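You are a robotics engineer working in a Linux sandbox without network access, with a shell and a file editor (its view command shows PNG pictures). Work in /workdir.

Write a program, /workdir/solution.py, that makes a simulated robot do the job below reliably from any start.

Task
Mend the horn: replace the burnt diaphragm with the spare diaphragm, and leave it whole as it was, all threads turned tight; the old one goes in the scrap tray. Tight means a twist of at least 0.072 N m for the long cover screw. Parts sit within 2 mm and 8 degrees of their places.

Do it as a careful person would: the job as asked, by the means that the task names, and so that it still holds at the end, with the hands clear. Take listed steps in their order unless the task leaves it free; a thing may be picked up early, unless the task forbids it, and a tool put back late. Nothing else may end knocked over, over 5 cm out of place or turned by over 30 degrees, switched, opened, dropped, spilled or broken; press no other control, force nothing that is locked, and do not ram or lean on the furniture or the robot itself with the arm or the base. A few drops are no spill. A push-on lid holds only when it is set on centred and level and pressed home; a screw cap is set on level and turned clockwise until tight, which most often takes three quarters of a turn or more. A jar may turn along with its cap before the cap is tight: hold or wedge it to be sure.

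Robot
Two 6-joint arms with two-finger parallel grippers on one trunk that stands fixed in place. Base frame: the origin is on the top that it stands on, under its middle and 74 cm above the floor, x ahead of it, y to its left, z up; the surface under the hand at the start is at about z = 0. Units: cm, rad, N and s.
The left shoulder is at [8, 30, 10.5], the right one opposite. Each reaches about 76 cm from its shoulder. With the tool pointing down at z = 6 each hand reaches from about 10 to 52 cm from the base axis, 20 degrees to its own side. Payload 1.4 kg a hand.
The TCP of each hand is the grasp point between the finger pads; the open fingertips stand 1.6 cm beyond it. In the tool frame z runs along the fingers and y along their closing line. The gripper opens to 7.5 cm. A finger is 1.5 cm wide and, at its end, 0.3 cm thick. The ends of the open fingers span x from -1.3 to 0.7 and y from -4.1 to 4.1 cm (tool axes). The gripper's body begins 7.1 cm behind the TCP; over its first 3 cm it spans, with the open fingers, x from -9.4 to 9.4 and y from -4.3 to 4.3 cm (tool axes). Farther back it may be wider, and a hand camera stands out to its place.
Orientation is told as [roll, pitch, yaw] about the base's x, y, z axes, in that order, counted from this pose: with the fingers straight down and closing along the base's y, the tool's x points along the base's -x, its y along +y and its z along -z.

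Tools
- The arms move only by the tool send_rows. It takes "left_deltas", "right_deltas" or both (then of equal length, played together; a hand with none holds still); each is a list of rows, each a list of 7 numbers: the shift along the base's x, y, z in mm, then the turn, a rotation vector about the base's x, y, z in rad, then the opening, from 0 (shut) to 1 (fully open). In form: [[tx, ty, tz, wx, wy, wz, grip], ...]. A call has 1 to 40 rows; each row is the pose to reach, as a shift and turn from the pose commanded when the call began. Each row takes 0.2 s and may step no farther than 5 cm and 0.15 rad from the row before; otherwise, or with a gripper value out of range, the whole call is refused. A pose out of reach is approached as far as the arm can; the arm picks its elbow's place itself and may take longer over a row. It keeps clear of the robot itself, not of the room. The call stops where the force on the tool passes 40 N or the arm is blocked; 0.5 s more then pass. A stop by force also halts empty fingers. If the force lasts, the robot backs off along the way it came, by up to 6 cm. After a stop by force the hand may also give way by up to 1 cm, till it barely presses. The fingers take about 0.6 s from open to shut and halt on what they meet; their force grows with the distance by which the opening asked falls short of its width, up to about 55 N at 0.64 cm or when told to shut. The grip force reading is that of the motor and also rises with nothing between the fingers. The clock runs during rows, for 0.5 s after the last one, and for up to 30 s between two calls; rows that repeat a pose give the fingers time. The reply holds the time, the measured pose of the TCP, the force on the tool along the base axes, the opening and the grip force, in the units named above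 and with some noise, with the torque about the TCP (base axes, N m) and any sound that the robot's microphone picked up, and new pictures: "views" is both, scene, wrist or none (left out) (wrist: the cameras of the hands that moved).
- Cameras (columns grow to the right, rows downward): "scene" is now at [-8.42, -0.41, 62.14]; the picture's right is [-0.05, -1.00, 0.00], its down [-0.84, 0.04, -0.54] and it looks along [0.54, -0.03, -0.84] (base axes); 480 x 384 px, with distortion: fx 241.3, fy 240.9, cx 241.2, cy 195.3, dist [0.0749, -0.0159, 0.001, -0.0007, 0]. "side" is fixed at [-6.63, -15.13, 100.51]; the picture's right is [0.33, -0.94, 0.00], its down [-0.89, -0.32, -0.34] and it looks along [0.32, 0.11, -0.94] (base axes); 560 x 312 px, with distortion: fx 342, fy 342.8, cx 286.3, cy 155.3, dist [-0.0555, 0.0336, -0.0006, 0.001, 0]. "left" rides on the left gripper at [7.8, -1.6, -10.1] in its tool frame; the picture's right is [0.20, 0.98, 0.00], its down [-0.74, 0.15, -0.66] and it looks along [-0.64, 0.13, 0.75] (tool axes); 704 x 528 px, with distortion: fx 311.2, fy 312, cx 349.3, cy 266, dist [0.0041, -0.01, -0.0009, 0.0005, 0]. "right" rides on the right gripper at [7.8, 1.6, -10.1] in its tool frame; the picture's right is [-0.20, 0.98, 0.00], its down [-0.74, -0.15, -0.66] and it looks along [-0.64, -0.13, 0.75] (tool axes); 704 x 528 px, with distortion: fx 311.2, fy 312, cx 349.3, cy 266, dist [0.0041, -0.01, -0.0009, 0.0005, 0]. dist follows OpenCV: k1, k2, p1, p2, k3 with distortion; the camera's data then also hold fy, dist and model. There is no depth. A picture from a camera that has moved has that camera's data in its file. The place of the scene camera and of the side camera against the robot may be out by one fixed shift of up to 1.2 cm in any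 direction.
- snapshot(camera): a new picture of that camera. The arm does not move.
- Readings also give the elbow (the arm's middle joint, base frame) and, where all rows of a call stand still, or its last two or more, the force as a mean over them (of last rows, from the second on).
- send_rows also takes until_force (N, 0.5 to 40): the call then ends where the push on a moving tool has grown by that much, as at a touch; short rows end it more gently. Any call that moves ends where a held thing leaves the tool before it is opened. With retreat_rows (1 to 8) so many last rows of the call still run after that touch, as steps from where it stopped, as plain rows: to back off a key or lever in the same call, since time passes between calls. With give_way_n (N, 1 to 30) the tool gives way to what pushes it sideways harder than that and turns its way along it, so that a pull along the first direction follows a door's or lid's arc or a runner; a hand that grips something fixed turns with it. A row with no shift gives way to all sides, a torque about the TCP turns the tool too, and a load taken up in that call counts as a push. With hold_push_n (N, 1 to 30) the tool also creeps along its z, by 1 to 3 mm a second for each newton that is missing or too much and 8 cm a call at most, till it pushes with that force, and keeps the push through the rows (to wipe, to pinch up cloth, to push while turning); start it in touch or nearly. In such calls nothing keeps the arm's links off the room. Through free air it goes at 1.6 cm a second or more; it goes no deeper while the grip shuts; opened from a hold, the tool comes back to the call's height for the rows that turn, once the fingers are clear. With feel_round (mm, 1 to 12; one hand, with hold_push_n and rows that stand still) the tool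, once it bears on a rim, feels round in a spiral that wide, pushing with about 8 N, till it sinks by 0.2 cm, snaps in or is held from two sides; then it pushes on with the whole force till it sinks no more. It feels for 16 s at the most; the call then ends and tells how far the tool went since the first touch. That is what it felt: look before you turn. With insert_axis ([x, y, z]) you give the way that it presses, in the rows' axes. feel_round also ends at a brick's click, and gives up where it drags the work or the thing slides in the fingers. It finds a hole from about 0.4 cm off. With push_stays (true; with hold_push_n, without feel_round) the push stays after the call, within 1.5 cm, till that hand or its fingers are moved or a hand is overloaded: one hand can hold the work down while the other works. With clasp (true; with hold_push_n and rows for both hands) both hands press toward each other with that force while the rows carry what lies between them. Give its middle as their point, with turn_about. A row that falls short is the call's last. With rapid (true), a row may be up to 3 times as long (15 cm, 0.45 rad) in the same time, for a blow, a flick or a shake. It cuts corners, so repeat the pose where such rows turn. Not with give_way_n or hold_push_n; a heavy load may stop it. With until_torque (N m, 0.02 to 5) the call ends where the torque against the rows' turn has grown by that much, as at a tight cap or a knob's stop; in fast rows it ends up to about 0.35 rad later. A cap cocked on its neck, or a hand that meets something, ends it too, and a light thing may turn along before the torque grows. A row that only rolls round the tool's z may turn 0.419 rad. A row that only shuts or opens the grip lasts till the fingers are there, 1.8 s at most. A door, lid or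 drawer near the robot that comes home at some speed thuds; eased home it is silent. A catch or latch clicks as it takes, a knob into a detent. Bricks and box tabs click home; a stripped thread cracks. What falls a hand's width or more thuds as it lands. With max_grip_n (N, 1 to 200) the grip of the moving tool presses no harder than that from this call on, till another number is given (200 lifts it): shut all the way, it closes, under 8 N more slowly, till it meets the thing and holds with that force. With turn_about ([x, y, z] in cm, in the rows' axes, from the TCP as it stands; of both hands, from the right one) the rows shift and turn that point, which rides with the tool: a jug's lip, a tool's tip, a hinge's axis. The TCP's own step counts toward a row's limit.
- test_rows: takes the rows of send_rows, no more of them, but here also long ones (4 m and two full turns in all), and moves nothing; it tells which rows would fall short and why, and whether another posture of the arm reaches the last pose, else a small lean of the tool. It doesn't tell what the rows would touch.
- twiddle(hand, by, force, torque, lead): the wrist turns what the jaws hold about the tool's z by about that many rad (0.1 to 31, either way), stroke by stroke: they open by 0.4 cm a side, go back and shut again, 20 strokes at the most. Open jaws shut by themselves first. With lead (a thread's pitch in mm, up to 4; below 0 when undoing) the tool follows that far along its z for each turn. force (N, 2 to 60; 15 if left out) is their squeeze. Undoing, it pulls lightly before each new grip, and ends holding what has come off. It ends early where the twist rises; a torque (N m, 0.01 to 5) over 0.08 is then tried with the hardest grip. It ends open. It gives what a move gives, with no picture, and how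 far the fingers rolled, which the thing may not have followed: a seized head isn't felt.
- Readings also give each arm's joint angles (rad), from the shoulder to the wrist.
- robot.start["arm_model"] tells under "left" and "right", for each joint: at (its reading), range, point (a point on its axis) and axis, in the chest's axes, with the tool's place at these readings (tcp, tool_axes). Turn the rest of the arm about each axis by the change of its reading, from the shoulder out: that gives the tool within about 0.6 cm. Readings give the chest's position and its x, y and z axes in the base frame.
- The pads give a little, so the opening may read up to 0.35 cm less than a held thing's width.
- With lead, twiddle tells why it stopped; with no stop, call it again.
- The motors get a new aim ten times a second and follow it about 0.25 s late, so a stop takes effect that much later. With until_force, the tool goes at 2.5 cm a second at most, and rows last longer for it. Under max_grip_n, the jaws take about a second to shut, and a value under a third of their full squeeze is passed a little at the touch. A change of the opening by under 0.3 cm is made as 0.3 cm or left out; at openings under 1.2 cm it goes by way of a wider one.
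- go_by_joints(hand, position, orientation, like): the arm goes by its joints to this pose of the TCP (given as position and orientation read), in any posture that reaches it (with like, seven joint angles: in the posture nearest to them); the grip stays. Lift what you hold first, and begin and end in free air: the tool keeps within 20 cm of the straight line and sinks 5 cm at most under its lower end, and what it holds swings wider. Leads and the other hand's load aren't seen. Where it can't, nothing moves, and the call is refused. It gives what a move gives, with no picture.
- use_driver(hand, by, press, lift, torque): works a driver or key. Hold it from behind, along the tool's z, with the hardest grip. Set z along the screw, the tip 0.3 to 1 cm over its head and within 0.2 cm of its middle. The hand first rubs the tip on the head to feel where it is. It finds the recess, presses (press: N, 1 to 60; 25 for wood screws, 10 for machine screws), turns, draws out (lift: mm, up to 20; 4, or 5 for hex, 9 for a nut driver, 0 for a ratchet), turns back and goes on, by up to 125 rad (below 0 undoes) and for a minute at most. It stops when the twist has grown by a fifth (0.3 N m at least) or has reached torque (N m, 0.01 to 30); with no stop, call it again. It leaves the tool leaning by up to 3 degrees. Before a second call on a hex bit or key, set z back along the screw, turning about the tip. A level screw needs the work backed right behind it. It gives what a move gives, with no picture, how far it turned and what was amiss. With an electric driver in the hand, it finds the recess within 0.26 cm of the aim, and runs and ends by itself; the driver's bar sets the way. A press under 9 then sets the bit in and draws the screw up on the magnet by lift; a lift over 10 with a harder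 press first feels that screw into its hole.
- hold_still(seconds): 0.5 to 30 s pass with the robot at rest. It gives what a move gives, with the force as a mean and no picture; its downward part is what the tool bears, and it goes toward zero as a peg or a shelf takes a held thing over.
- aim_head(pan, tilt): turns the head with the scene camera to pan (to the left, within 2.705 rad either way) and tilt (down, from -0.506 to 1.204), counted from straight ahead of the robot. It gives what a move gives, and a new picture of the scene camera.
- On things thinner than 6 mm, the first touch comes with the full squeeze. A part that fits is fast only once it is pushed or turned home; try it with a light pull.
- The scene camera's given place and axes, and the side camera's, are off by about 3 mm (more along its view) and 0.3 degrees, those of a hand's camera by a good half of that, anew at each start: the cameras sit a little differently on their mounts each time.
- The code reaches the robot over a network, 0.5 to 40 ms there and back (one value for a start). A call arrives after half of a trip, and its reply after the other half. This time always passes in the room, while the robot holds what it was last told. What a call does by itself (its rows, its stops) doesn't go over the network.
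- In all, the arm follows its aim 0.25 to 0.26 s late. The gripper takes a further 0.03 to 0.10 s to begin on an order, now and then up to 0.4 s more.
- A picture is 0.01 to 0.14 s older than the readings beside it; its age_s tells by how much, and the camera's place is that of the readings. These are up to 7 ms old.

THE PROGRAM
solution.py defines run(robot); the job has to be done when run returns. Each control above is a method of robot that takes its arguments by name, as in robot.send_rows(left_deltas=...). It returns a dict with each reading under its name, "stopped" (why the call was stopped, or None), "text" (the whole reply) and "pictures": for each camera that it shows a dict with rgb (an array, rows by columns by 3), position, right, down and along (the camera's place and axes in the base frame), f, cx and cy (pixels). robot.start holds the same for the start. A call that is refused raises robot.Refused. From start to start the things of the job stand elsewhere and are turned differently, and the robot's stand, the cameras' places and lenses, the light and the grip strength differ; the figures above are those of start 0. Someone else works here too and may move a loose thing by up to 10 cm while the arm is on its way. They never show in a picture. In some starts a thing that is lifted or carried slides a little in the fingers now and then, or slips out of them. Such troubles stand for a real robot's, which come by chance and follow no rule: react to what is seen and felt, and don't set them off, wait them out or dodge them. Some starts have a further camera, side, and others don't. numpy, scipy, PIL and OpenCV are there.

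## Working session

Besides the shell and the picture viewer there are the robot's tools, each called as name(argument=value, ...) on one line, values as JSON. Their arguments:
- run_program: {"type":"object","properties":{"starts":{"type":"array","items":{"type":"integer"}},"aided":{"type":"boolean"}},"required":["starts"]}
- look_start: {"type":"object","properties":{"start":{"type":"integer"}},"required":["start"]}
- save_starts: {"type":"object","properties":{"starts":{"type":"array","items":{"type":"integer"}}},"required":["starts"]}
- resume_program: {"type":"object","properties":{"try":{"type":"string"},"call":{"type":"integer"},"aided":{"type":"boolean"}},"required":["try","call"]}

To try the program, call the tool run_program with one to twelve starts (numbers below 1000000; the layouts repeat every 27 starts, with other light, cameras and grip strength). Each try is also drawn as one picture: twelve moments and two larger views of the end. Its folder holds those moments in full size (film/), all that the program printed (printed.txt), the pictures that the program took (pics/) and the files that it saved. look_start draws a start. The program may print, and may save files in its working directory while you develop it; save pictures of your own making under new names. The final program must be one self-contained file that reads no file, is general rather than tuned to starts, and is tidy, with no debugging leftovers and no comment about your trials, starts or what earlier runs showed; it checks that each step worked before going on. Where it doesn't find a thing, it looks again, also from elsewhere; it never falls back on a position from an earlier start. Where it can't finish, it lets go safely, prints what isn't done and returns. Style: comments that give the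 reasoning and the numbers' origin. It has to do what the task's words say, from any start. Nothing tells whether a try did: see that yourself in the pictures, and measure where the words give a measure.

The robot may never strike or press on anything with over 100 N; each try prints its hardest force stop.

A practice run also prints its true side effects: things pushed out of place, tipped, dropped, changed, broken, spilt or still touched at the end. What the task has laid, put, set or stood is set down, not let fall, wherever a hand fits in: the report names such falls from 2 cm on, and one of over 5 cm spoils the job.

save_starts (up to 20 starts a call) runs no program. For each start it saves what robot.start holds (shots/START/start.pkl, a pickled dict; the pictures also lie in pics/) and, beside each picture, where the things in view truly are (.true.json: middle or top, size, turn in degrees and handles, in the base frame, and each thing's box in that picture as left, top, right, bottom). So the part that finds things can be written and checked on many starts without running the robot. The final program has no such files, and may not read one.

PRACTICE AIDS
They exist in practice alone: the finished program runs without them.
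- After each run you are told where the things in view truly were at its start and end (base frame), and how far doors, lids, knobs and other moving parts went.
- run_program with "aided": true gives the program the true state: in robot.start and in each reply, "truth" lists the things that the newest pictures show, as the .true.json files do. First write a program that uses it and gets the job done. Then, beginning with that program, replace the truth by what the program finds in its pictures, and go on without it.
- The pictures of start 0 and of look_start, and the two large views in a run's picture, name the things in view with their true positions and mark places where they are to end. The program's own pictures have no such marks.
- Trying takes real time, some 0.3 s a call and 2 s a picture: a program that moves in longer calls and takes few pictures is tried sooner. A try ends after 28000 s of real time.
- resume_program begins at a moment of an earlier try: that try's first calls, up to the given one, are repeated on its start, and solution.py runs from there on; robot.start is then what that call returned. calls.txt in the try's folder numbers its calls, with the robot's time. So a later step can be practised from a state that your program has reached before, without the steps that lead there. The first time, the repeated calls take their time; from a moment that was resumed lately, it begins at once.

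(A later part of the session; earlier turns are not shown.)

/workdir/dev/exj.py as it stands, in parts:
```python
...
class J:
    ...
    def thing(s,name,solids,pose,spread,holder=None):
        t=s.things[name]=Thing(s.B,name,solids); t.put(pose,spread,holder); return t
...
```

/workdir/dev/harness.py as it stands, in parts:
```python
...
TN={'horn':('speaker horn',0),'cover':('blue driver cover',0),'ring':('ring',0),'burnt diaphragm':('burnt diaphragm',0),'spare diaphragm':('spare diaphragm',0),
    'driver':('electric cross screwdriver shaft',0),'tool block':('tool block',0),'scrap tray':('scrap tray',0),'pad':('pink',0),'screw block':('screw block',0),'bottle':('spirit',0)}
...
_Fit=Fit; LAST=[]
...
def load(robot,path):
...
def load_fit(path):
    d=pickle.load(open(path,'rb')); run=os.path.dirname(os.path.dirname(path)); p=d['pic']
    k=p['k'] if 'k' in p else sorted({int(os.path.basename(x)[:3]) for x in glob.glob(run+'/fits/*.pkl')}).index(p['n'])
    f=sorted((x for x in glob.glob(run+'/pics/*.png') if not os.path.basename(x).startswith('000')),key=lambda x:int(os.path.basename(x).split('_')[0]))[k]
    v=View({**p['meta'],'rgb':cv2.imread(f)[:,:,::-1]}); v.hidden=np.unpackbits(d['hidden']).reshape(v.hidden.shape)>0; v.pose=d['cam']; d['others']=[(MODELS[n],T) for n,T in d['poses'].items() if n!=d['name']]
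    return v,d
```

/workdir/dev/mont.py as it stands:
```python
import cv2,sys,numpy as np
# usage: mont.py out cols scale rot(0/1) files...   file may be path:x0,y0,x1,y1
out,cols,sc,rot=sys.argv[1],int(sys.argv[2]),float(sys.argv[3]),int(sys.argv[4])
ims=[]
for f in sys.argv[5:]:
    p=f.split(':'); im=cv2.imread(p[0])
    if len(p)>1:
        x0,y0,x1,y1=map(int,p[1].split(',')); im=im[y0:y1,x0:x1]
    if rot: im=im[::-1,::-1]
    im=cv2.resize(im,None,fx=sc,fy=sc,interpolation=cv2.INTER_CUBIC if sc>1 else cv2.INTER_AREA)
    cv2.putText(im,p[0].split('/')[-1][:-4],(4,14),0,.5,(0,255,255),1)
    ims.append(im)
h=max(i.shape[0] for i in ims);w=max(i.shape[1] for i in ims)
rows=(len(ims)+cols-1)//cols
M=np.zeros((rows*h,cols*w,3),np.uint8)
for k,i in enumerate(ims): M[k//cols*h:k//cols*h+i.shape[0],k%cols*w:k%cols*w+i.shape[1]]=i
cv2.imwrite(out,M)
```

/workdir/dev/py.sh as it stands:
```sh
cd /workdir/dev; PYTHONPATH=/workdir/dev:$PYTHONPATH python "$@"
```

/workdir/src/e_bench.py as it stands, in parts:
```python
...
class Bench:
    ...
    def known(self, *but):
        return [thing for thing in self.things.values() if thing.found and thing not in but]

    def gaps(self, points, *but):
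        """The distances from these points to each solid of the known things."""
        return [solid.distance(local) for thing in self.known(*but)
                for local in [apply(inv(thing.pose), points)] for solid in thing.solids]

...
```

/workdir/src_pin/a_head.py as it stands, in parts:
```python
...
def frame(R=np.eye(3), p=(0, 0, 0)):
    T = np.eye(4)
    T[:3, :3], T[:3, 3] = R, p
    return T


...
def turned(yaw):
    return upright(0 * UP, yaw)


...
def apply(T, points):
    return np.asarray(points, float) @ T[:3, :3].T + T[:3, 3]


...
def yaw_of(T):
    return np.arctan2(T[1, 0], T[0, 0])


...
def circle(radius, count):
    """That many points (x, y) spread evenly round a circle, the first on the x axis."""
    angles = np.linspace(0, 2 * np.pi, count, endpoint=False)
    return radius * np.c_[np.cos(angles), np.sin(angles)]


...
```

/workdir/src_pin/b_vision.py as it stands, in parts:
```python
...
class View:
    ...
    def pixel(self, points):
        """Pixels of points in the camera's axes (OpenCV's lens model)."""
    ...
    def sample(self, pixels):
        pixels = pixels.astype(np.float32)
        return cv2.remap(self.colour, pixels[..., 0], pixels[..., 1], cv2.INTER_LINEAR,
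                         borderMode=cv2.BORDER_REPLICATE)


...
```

```bash
cd /workdir && sed -n 284,296p runs/091_start323/log.txt | cut -c1-190; echo; sed -n '/\[fell\]/,$p' runs/091_start328/log.txt | grep -v -E "left\.(dip|grip|settle)|overview" | head -42 | cut -c1-190; echo;  sed -n '/\[fell\]/,$p' runs/091_start329/log.txt | grep -v -E "left\.(dip|grip|settle)|overview" | head -22 | cut -c1-190
```

```text
> recover(ring) #317 t484
 = left.grip(7.50) None at [37.81  6.94 13.43] w 7.49 F [-0.2, 0.0, 0.4] calls 1
 = left.dip(3) 0.09 at [37.58  7.1  16.28] w 7.49 F [0.8, -0.7, -1.4] calls 3
 > inspect(ring, left) #321 t490
  X  323 l ring 0.38/49 step [-12.   15.2   1.5   2.4  -2.3   0.5] sd [20.1 20.1  5.3  6.8  6.8 17.1] ERR [ 13.6 -11.9 -15.5] mm yaw 3 tilt 37
  = search(view, ring) True [37.42  8.39  0.  ] yaw 16 ERR [  4.2   6.9 -15.5] mm yaw 2 tilt 37
  .  323 l ring 0.53/66 step [-4.3 -2.1 -5.4  9.   0.3 -0. ] sd [12.1 12.2  5.3  6.8  6.8  5.7] ERR [  1.2   2.8 -20.4] mm yaw 2 tilt 37
> inspect(ring, left) #323 t495
 > hunt(ring) #323 t495
  > overview() #323 t495
  = search(view, ring) True [53.2  6.6  0. ] yaw 16 ERR [162.  -11.  -15.5] mm yaw 2 tilt 37
 .  327 l ring 0.41/92 step [-18.7 -46.6  10.1  -8.    0.3  -0.5] sd [12.5 12.6  6.5  6.9  6.9  5.7] ERR [157.2 -54.3 -10.1] mm yaw 2 tilt 37
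> park_part(ring) #327 t511

[fell] {'centre': [28.5, 5.5, 2.3], 'yaw': 93.0, 'tilt': 131}
the ring slipped out of the left hand; looking for it
> recover(ring) #266 t421
 > inspect(ring, left) #269 t425
  > hunt(ring) #269 t425
   = search(view, ring) True [35.7  18.15  0.  ] yaw 16 ERR [ 72.  126.5 -18.5] mm yaw -167 tilt 131
  X  274 l ring 0.32/36 step [-39.1   7.6  -3.    0.   -1.   -0.1] sd [12.3 12.4  5.4  6.9  6.9  5.7] ERR [ 72.  126.5 -18.5] mm yaw -167 tilt 131
  = search(view, ring) True [31.76 17.84  0.  ] yaw 14 ERR [ 32.6 123.4 -18.5] mm yaw -169 tilt 131
  X  274 l ring 0.20/21 step [-1.1  5.3 -2.  -1.   2.6  0. ] sd [12.3 12.3  5.3  6.9  6.9  5.7] ERR [ 32.6 123.4 -18.5] mm yaw -169 tilt 131
  > hunt(ring) #274 t443
   = search(view, ring) True [35.7  18.15  0.  ] yaw 16 ERR [ 72.  126.5 -18.5] mm yaw -167 tilt 131
  X  278 l ring 0.22/33 step [-35.6   8.1   1.3   0.7  -0.4  -0.2] sd [12.4 12.5  5.7  6.9  6.9  5.8] ERR [ 72.  126.5 -18.5] mm yaw -167 tilt 131
  = search(view, ring) False 
  > hunt(ring) #278 t459
   = search(view, ring) True [36.05  9.05  0.  ] yaw 16 ERR [ 75.5  35.5 -18.5] mm yaw -167 tilt 131
  X  282 l ring 0.16/19 step [-42.  -16.3   5.   -3.7   0.3  -0.9] sd [12.8 12.7  6.2  6.9  6.9  5.8] ERR [ 75.5  35.5 -18.5] mm yaw -167 tilt 131
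  = search(view, ring) False 
  X  284 l ring 0.23/38 step [-47.5  -4.6  13.1  -6.    3.1  -0.9] sd [12.8 12.7  6.2  6.9  6.9  5.8] ERR [ 75.5  35.5 -18.5] mm yaw -167 tilt 131
  = search(view, ring) False 
  > hunt(ring) #284 t478
   = search(view, ring) True [25.9 18.5  0. ] yaw 16 ERR [-26.  130.  -18.5] mm yaw -167 tilt 131
  > inspect(horn, left) #286 t487
   .  289 l horn 1.00/157 step [ 0.1 -0.  -0.6  0.2  0.  -0.2] sd [7.2 4.7 5.9 0.8 0.5 1.1] ERR [-13.4   2.9  -0.4] mm yaw -0 tilt 0
  X  290 l ring 0.38/67 step [-4.3  1.7 -0.3  4.1 -1.2  0. ] sd [ 7.   7.   5.   6.8  6.8 11.4] ERR [ -20.1 -202.1   71.6] mm yaw -167 tilt 131
 = in_horn(ring) False 
  > inspect(horn, left) #290 t498
   .  292 l horn 0.99/161 step [ 0.2 -0.1  0.7  0.   0.   0. ] sd [0.3 0.4 0.5 0.2 0.2 0.2] ERR [-13.5   2.7  -0.4] mm yaw -0 tilt 0
  .  293 l ring 0.43/83 step [-19.8  -9.2   4.    2.4  -0.4   0. ] sd [ 7.   7.   5.   6.8  6.8 11.4] ERR [ -26.8 -196.6   75.6] mm yaw -167 tilt 131
 = in_horn(ring) True 
 > inspect(horn, left) #293 t502
  .  294 l horn 0.99/159 step [0.1 0.  0.2 0.1 0.1 0. ] sd [0.3 0.3 0.3 0.1 0.1 0.2] ERR [-13.5   2.6  -0.4] mm yaw -0 tilt 0
 .  295 l ring 0.41/79 step [-0.   0.2  0.1 -0.   0.1 -0.4] sd [ 0.4  0.8  0.8  0.5  0.5 11.4] ERR [ -27.  -196.6   75.6] mm yaw -168 tilt 131
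= in_horn(ring) True 
> park_part(ring) #295 t504
 = waiting_place(ring, [5]) (left h-1.13 t0.60,[30.84 37.68  0.  ]) 
 > pick(ring, left h-1.13 t0.60) #295 t504
  .  298 l horn 0.97/111 step [ 0.4  1.  -0.  -0.1  0.   0.1] sd [1.  1.8 1.8 0.3 0.2 0.2] ERR [-13.5   2.4  -0.4] mm yaw -0 tilt 0
  X  298 l ring 0.26/54 step [-0.  -0.1  0.   0.  -0.1  0.1] sd [ 0.4  0.7  0.6  0.4  0.4 11.4] ERR [ -27.  -196.9   75.6] mm yaw -168 tilt 131
 < pick False
< park_part False
 > inspect(horn, left) #302 t514
  .  304 l horn 0.99/154 step [-0.3 -0.1 -1.   0.1  0.2 -0.1] sd [1.1 1.7 1.7 0.3 0.2 0.2] ERR [-13.6   2.3  -0.4] mm yaw -0 tilt 0

[fell] {'centre': [24.1, -13.1, 2.7], 'yaw': -103.0, 'tilt': 11}
the cover slipped out of the left hand; looking for it
> recover(cover) #197 t309
 > inspect(cover, left) #201 t315
  X  203 l cover 0.29/61 step [-15.9  -8.4  -1.2  -2.1   3.   -4.8] sd [20.1 20.1  5.3  6.8  6.8 17.1] ERR [26.   1.2 -7. ] mm yaw 1 tilt 11
  = search(view, cover) False 
  TURN again
  X  205 l cover 0.33/65 step [ -6.5 -15.3  -4.6  -7.1   3.3  -7. ] sd [20.1 20.1  5.4  6.8  6.9 17.3] ERR [25.2 -0.4 -7. ] mm yaw -23 tilt 11
  = search(view, cover) False 
  > hunt(cover) #205 t322
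   = search(view, cover) True [ 61.59 -29.48   0.  ] yaw -76 ERR [ 375.9 -168.    -7. ] mm yaw -63 tilt 11
  > hunt(cover) #209 t337
   = search(view, cover) False 
   .  212 l horn 0.89/182 step [-1.2  4.1 -9.8  0.9  0.5  0. ] sd [4.4 4.3 5.5 0.5 0.4 0.6] 
   = search(view, cover) False 
   .  214 l horn 0.94/206 step [ 2.3  5.  -4.5  0.3  0.1  0.3] sd [2.3 1.6 1.2 0.2 0.2 0.3] ERR [ 5.6 -1.1 -0.6] mm yaw 0 tilt 0
   = search(view, cover) False 
   X  216 l horn 0.00/0 step [0. 0. 0. 0. 0. 0.] sd [2.1 1.6 0.9 0.2 0.2 0.3] 
   = search(view, cover) False 
  > inspect(horn, left) #216 t352
   .  218 l horn 0.98/197 step [-1.8 -4.   4.2 -0.5 -0.2 -0.2] sd [2.9 2.6 2.6 0.3 0.3 0.4] ERR [ 5.3 -1.5 -0.6] mm yaw 0 tilt 0
  X  219 l cover 0.25/40 step [-12.8   1.8 -13.7   5.2   2.1   3.9] sd [ 7.   7.   5.   6.8  6.8 11.4] ERR [147.1  28.6  70.9] mm yaw 1 tilt 11
```

```bash
cd /workdir && sed -n '/\[fell\]/,$p' runs/091_start329/log.txt | grep -v -E "left\.(dip|settle)|overview|l horn" | sed -n 24,62p | cut -c1-170; for r in 324 327; do echo; sed -n '/\[drop\] cover/,$p' runs/091_start$r/log.txt | grep -v -E "left\.(dip|settle)|overview|l horn" | sed -n 6,18p | cut -c1-170; done
```

```text
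  > inspect(horn, left) #221 t362
  X  223 l cover 0.32/49 step [21.7 34.2 -7.7 -3.2  0.8  4.2] sd [ 7.   7.   5.   6.8  6.8 11.4] ERR [107.   -0.7  71.3] mm yaw 1 tilt 11
 = in_horn(cover) False 
 > inspect(cover, left) #223 t365
  TURN again
  X  225 l cover 0.29/56 step [ -3.5 -19.2  -4.   -3.3   1.2  -0.6] sd [20.1 20.1  5.3  6.8  6.8 17.3] ERR [24.2 -1.4 -7. ] mm yaw -42 tilt 11
  = search(view, cover) False 
  X  227 l cover 0.31/63 step [ -4.2 -20.5  -0.8  -9.    2.4  -2.3] sd [20.1 20.1  5.3  6.8  6.8 17.3] ERR [24.2 -1.4 -7. ] mm yaw -42 tilt 11
  = search(view, cover) False 
  > hunt(cover) #227 t374
   = search(view, cover) True [ 61.49 -29.73   0.  ] yaw -52 ERR [ 376.6 -169.8   -7. ] mm yaw -39 tilt 11
  > hunt(cover) #230 t386
   = search(view, cover) False 
   = search(view, cover) False 
   = search(view, cover) False 
   = search(view, cover) False 
> inspect(tool block, right) #237 t401
 .  240 r tool block 0.98/62 step [-0.4  7.6 -2.3  0.7  0.4  0.7] sd [3.3 3.2 2.  0.5 0.5 0.7] ERR [ 1.4 -2.6 -0. ] mm yaw 0 tilt 0
.  241 r driver 0.89/95 step [-0.4 -0.2 -0.1 -0.1  0.1 -0.1] sd [2.6 0.6 1.1 0.2 0.9 0.3] ERR [ 1.7 -3.6  2. ] mm tilt [0.6 0.8]
.  243 r driver 0.89/104 step [ 0.1 -0.1 -0.  -0.1 -0.  -0.1] sd [2.8 0.6 1.1 0.2 1.  0.3] ERR [ 0.5 -4.   1.4] mm tilt [1.1 1. ]
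= right.settle([ 33.23 -41.52  23.57], (0.10,0.10,0.25), 0.03, [13.37 -0.01  8.55]) True at [ 33.46 -41.76  23.67] w 4.18 F [1.2, -0.2, -1.2] calls 5
= right.dip(-2.20, [13.37 -0.01  8.55]) -0.06 at [ 34.28 -42.34  21.37] w 4.18 F [-0.3, -0.3, -1.1] calls 2
= right.dip(-0.45, [13.37 -0.01  8.55]) 0.06 at [ 33.53 -41.78  16.78] w 4.18 F [1.0, 0.7, -2.9] calls 3
= right.grip(7.50) None at [ 33.57 -41.77  16.9 ] w 7.47 F [0.4, 0.5, 0.3] calls 1
> inspect(cover, right, left) #258 t437
 X  260 r cover 0.37/84 step [-0.1 -6.4 -3.2 -1.8 -3.3 -2.8] sd [12.8 12.7  6.3  6.9  6.9  5.7] ERR [ 376.6 -169.8   -7. ] mm yaw -39 tilt 11
 = search(view, cover) False 
 X  262 r cover 0.35/68 step [18.2 51.8 38.   9.6 -8.5  5.6] sd [12.7 12.8  6.6  6.9  6.9  5.8] ERR [ 376.6 -169.8   -7. ] mm yaw -39 tilt 11
 = search(view, cover) False 
 > hunt(cover) #262 t452
  = search(view, cover) True [ 23.64 -12.65   1.1 ] yaw -67 ERR [-2.8  0.5  4. ] mm yaw -54 tilt 11
 TURN again
 X  268 r cover 0.42/98 step [ 1.8 -6.4 -2.4 -2.9  1.5 -0.6] sd [12.4 12.5  5.7  6.9  6.9  6.2] ERR [-0.3  3.5  4. ] mm yaw 0 tilt 11
 = search(view, cover) False 
 .  270 r cover 0.56/128 step [ 1.2 -2.6 -4.1 -4.2  6.7 -1.3] sd [12.5 12.5  5.7  6.9  6.9  6.2] ERR [3.5 2.3 0.3] mm yaw -1 tilt 11
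> inspect(horn, right, left) #270 t476
 .  272 r horn 1.00/172 step [ 1.7 -1.   2.4  0.5 -0.3 -0.3] sd [3.9 4.3 3.4 0.5 0.6 0.8] ERR [ 4.8 -1.8 -0.6] mm yaw -0 tilt 0
> park_part(cover) #272 t480
 = waiting_place(cover, [92]) (left h-1.05 t0.30,[31.49 35.17  0.  ]) 

 = left.grip(7.50) None at [45.91 21.43 13.49] w 7.46 F [-0.3, 0.5, 0.1] calls 1
 > inspect(cover, left) #398 t619
  X  400 l cover 0.18/24 step [-33.3  30.8  -3.4   1.6   0.5 -13.1] sd [20.1 20.1  5.4  6.8  6.8 17.1] ERR [-111.9   -3.6    0. ] mm yaw 77 tilt 180
  = search(view, cover) False 
  X  402 l cover 0.22/45 step [ 57.5 -13.3  30.5  -9.3 -11.5   7.5] sd [20.2 20.2  5.4  6.8  6.8 17.1] ERR [-111.9   -3.6    0. ] mm yaw 77 tilt 180
  = search(view, cover) True [58.8  21.47  0.  ] yaw 42 ERR [ 5.2 -0.3  0. ] mm yaw 79 tilt 180
  TURN again
  .w 402 l cover 0.80/136 step [-2.   2.3 13.8  0.5 -0.1 -0.2] sd [12.3 12.4  5.7  6.8  6.9  6.2] ERR [ 0.8 -0.1  8.2] mm yaw 60 tilt 180
  .  404 l cover 0.76/155 step [ 1.5  0.   1.  -0.  -0.1 -0.2] sd [1.1 1.3 1.3 0.4 0.4 0.4] ERR [0.3 0.5 7.9] mm yaw 60 tilt 180
> inspect(cover, left) #404 t635
 .  405 l cover 0.72/142 step [ 0.1  0.  -0.   0.  -0.  -0.1] sd [0.4 0.3 0.4 0.2 0.3 0.3] ERR [0.4 0.7 7.9] mm yaw 60 tilt 180
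> install(cover) #405 t637
  > inspect(horn, left) #405 t637

> recover(cover) #193 t313
 = left.grip(7.50) None at [34.91 -8.33 16.08] w 7.49 F [-0.2, 2.1, -0.8] calls 1
 > inspect(cover, left) #197 t319
  X  199 l cover 0.19/27 step [-24.8 -15.7   0.1  -3.8   4.5  -6.3] sd [20.1 20.2  5.5  6.9  6.8 17.1] ERR [ 18.8 -97.1   0. ] mm yaw -124 tilt 180
  = search(view, cover) True [35.35 -0.29  0.  ] yaw -35 ERR [13.1 -7.4  0. ] mm yaw -165 tilt 180
  TURN again
  X  199 l cover 0.47/47 step [ 0.2 -1.7 -0.4  0.1  1.9  0.4] sd [12.3 12.1  5.4  6.8  6.9  6.1] ERR [12.2 -8.4  0. ] mm yaw 177 tilt 180
  X  201 l cover 0.44/75 step [ 0.7 -3.5  5.1  0.9  1.5 -0.6] sd [12.5 12.1  5.9  6.8  6.9  6.1] ERR [12.2 -8.4  0. ] mm yaw 177 tilt 180
  = search(view, cover) True [35.1  -0.55  0.  ] yaw -54 ERR [  9.6 -11.    0. ] mm yaw 176 tilt 180
  X  201 l cover 0.44/74 step [0.2 0.  4.9 1.  0.7 0.1] sd [12.5 12.1  5.9  6.8  6.9  5.7] ERR [  9.6 -11.    0. ] mm yaw 176 tilt 180
  > hunt(cover) #201 t327
   = search(view, cover) False 
   = search(view, cover) False 
```

```bash
cd /workdir && ls runs/091_start328/fits | grep ring | grep jpg | tr '\n' ' '; python dev/mont.py v/a.png 4 0.7 0 runs/091_start323/fits/323_ring.jpg runs/091_start329/fits/203_cover.jpg runs/091_start329/fits/270_cover.jpg $(ls runs/091_start332/fits/*ring.jpg | tail -1) $(ls runs/091_start333/fits/*ring.jpg | tail -1) $(ls runs/091_start328/pics/*scene.png | sed -n 3p):100,150,330,330  $(ls runs/091_start323/pics/*scene.png | tail -2 | head -1):100,120,330,300 $(ls runs/091_start329/pics/*scene.png | sed -n 4p):100,150,330,330
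```

```text
249_ring.jpg 251_ring.jpg 253_ring.jpg 262_ring.jpg 274_ring.jpg 278_ring.jpg 282_ring.jpg 284_ring.jpg 290_ring.jpg 293_ring.jpg 295_ring.jpg 298_ring.jpg 305_ring.jpg 308_ring.jpg 315_ring.jpg 318_ring.jpg 320_ring.jpg 327_ring.jpg 330_ring.jpg 332_ring.jpg 339_ring.jpg 351_ring.jpg 354_ring.jpg 361_ring.jpg 373_ring.jpg 375_ring.jpg 377_ring.jpg 509_ring.jpg 
```

View /workdir/v/a.png

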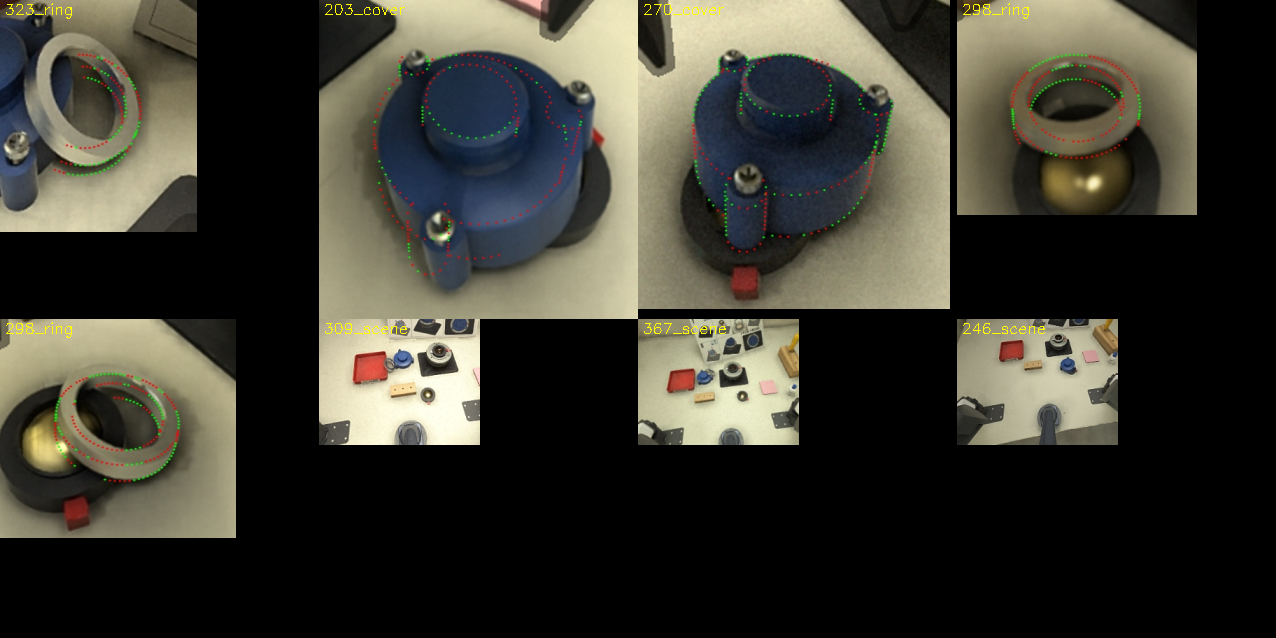

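```bash
cd /workdir && cat > dev/t100.py <<'EOF'
from harness import *
import harness
def scene(path):
    v,d=load_fit(path); run=os.path.dirname(os.path.dirname(path))
    job,_=pickle.load(open(run+'/s4.pkl','rb'))
    for n,T in d['poses'].items():
        t=job.things[n]; P=d['cam']@T
        t.holder=None; t.local=P
    return job,v,d
def true_pose(d):
    for t in d['truth'] or []:
        if TN[d['name']][0] in t['name'] and not(d['name']=='ring' and 'ring' not in t['name'].split()): return t
if __name__=='__main__':
  for path in sys.argv[1:]:
    job,v,d=scene('/workdir/runs/'+path); thing=job.things[d['name']]; tr=true_pose(d); cam=inv(v.pose)
    others=[(t.solids,cam@t.pose) for t in job.known(thing)]
    P=v.pose@d['fit']; R=thing.solids[0].radius; res=[]; t0=time.time()
    doubt=np.diag(np.array([1.5,1.5,.6,.03,.03,.3])**2+ASLANT**2)
    for tilt in (0,.25,.5,.8):
      for way in circle(1,8 if tilt else 1):
        pose=frame(rot(tilt*np.cross([*way,0],UP)),[*P[:2,3],R*np.sin(tilt)])@turned(yaw_of(P))
        under=pose[:3,3]+np.outer([0,.5,1],R*np.r_[way*np.cos(tilt),np.sin(tilt)])
        F=harness._Fit(v,thing.solids,cam@pose,doubt,others); Q=v.pose@F.pose
        res.append((F.share,F.count,tilt,np.min(job.gaps(under,thing)),Q[:3,3],np.degrees(np.arccos(Q[2,2]))))
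    print(path,tr and (tr['centre'],tr['tilt']),'%.1fs'%(time.time()-t0),'flat %.2f'%res[0][0])
    for r in sorted(res,key=lambda r:-r[0])[:4]: print('    %.2f/%d start %.2f gap %.1f'%r[:4],r[4],'tilt %.0f'%r[5])
EOF
for r in 331 326 322 330; do grep -A6 "> recover" runs/091_start$r/log.txt | grep -E "^ +[.X]" | head -4 | cut -c1-40; done; bash dev/py.sh /workdir/dev/t100.py 091_start323/fits/323_ring.pkl 091_start332/fits/298_ring.pkl 091_start333/fits/298_ring.pkl 091_start329/fits/203_cover.pkl 091_start329/fits/270_cover.pkl 091_start328/fits/274_ring.pkl 091_start328/fits/282_ring.pkl 091_start328/fits/284_ring.pkl
```

```text
  .  190 l ring 0.68/97 step [ 6.  20.  
 .  192 l ring 0.53/98 step [-5.6  2.8  
  .  288 l burnt diaphragm 0.59/81 step 
  .  227 l ring 0.90/134 step [-1.2  2. 
 .  228 l ring 0.90/134 step [-0.  0.  0
  .  226 l ring 0.76/165 step [-2.3 -1.9
 .  227 l ring 0.77/163 step [ 1.1 -1.  
   .  306 l horn 0.98/222 step [ 0.7  1.
091_start323/fits/323_ring.pkl ([37.0, 7.7, 2.0], 37) 3.4s flat 0.57
    0.61/103 start 0.80 gap -0.0 [36.62  8.21  0.56] tilt 44
    0.57/71 start 0.00 gap -0.0 [36.98  7.85 -0.28] tilt 9
    0.56/71 start 0.25 gap -1.0 [36.68  7.88  0.33] tilt 18
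    0.55/97 start 0.50 gap -0.5 [36.74  7.65  0.65] tilt 33
091_start332/fits/298_ring.pkl ([20.0, -8.1, 1.3], 18) 3.7s flat 0.45
    0.75/168 start 0.25 gap -0.2 [19.39 -7.83  1.07] tilt 18
    0.45/90 start 0.25 gap -0.2 [19.34 -7.81  0.66] tilt 9
    0.45/59 start 0.00 gap 0.2 [19.42 -7.83 -0.07] tilt 2
    0.42/86 start 0.25 gap -0.2 [19.54 -7.69  0.48] tilt 13
091_start333/fits/298_ring.pkl ([15.1, -8.7, 1.4], 21) 3.4s flat 0.52
    0.81/179 start 0.50 gap 0.1 [14.81 -8.35  1.11] tilt 21
    0.59/129 start 0.25 gap -0.3 [14.62 -8.45  1.06] tilt 18
    0.55/109 start 0.50 gap 0.1 [14.79 -8.06  0.4 ] tilt 25
    0.52/77 start 0.00 gap 0.1 [15.01 -8.17 -0.04] tilt 8
091_start329/fits/203_cover.pkl ([24.1, -13.1, 2.7], 11) 4.1s flat 0.32
    0.72/155 start 0.25 gap -0.2 [ 23.75 -13.11   0.86] tilt 11
    0.40/75 start 0.50 gap 0.6 [ 23.82 -13.2    0.87] tilt 22
    0.35/69 start 0.25 gap -0.2 [ 24.11 -13.3    0.63] tilt 14
    0.35/59 start 0.50 gap 0.6 [ 24.16 -13.06   1.09] tilt 25
091_start329/fits/270_cover.pkl ([24.1, -13.1, 2.7], 11) 4.3s flat 0.46
    0.75/168 start 0.25 gap -0.2 [ 23.65 -13.07   0.89] tilt 12
    0.75/167 start 0.25 gap -0.2 [ 23.65 -13.07   0.89] tilt 12
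    0.47/97 start 0.25 gap -0.2 [ 23.63 -12.93   0.54] tilt 9
    0.47/96 start 0.80 gap 1.5 [ 22.92 -13.39   1.63] tilt 46
091_start328/fits/274_ring.pkl ([28.5, 5.5, 2.3], 131) 3.5s flat 0.22
    0.25/37 start 0.80 gap 0.1 [31.71 20.82  1.2 ] tilt 51
    0.23/37 start 0.25 gap 0.1 [31.45 18.86  0.27] tilt 11
    0.23/43 start 0.80 gap 0.3 [35.23 14.26  1.68] tilt 43
    0.22/35 start 0.00 gap -0.0 [31.69 18.32  0.26] tilt 3
091_start328/fits/282_ring.pkl ([28.5, 5.5, 2.3], 131) 2.9s flat 0.00
    0.54/52 start 0.80 gap 0.3 [29.08  7.28  2.61] tilt 47
    0.38/50 start 0.50 gap 0.4 [29.2   5.55  2.6 ] tilt 39
    0.38/41 start 0.25 gap 0.3 [30.1   4.6   1.29] tilt 15
    0.35/47 start 0.80 gap 0.1 [28.88  5.91  2.31] tilt 47
091_start328/fits/284_ring.pkl ([28.5, 5.5, 2.3], 131) 3.3s flat 0.52
    0.80/69 start 0.80 gap 0.3 [28.64  7.93  3.16] tilt 47
    0.52/29 start 0.00 gap -0.0 [31.78  3.49  0.79] tilt 2
    0.40/34 start 0.25 gap 0.3 [31.48  4.41  1.23] tilt 15
    0.37/63 start 0.80 gap 0.3 [32.52  6.33  4.85] tilt 50
```

```bash
cd /workdir && cat > dev/t101.py <<'EOF'
from harness import *
from t100 import true_pose
from multiprocessing import Pool
def one(path):
    try: v,d=load_fit(path)
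    except Exception as e: return
    tr=true_pose(d); P=d['cam']@d['fit']
    if not d['ok'] or not tr or np.linalg.norm(P[:2,3]-tr['centre'][:2])>2 or abs(P[2,3]-tr['centre'][2])>1.6 or d['width']<6.2: return
    out=[]
    for r in (2.4,.9):
        px=v.pixel(apply(d['fit'],np.c_[circle(r,12),np.ones(12)])); out.append(np.median(v.sample(px[None])[0],0))
    return d['name'],P[2,3]>5,path,np.r_[out[0],out[1]],d['fit'][2,3]
if __name__=='__main__':
    ps=[p for n in ('ring','burnt','spare') for p in glob.glob('/workdir/runs/0[89]*/fits/*_%s.pkl'%n) if os.path.isdir(os.path.dirname(p)+'/../pics')]
    R=[r for r in Pool(8).map(one,ps) if r]
    for n in ('ring','burnt diaphragm','spare diaphragm'):
      for h in (False,True):
        A=np.array([r[3] for r in R if r[0]==n and r[1]==h]); print(n,'horn' if h else 'table',len(A))
        for k,t in ((0,'rim'),(3,'middle'),(4,'middle blue')): print('   ',t,np.percentile(A[:,k],[0,2,10,50,90,98,100]).round(0))
EOF
bash dev/py.sh /workdir/dev/t101.py
```

```text
ring table 192
    rim [ 49.  63.  74. 101. 134. 151. 199.]
    middle [ 13.  24.  58.  85. 124. 137. 151.]
    middle blue [-47. -33. -25. -19. -14.  -6.  -5.]
ring horn 164
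    rim [ 58.  63.  77.  99. 114. 123. 129.]
    middle [ 6. 15. 19. 28. 49. 59. 70.]
    middle blue [-30. -25. -21.  -8.  -5.  -3.  -1.]
burnt diaphragm table 41
    rim [24. 25. 27. 33. 40. 44. 45.]
    middle [14. 14. 18. 21. 33. 36. 36.]
    middle blue [-22. -20. -17. -14. -12. -11. -10.]
burnt diaphragm horn 95
    rim [14. 15. 17. 24. 29. 31. 33.]
    middle [ 7.  8. 10. 15. 20. 23. 26.]
    middle blue [-18. -15. -14. -11.  -8.  -7.  -5.]
spare diaphragm table 350
    rim [10. 13. 17. 27. 37. 59. 84.]
    middle [ 32.  39.  50.  74. 104. 119. 130.]
    middle blue [-62. -57. -53. -42. -30. -25. -20.]
spare diaphragm horn 55
    rim [17. 17. 18. 24. 48. 49. 51.]
    middle [ 38.  43.  48.  68.  90. 108. 109.]
    middle blue [-58. -56. -50. -41. -30. -27. -27.]
```

```bash
cd /workdir && cat >> dev/t101.py <<'EOF'
    for a in (1.2,1.3,1.4,1.5):
        print(a,collections.Counter((r[0][:5],'spare' if r[3][3]>a*r[3][0] else 'ring' if r[3][0]>52 else 'burnt') for r in R))
EOF
bash dev/py.sh /workdir/dev/t101.py | tail -4
```

```text
1.2 Counter({('spare', 'spare'): 400, ('ring', 'ring'): 340, ('burnt', 'burnt'): 136, ('ring', 'spare'): 16, ('spare', 'ring'): 5})
1.3 Counter({('spare', 'spare'): 398, ('ring', 'ring'): 347, ('burnt', 'burnt'): 136, ('ring', 'spare'): 8, ('spare', 'ring'): 7, ('ring', 'burnt'): 1})
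1.4 Counter({('spare', 'spare'): 396, ('ring', 'ring'): 349, ('burnt', 'burnt'): 136, ('spare', 'ring'): 8, ('ring', 'spare'): 6, ('ring', 'burnt'): 1, ('spare', 'burnt'): 1})
1.5 Counter({('spare', 'spare'): 395, ('ring', 'ring'): 353, ('burnt', 'burnt'): 136, ('spare', 'ring'): 8, ('ring', 'spare'): 2, ('spare', 'burnt'): 2, ('ring', 'burnt'): 1})
```

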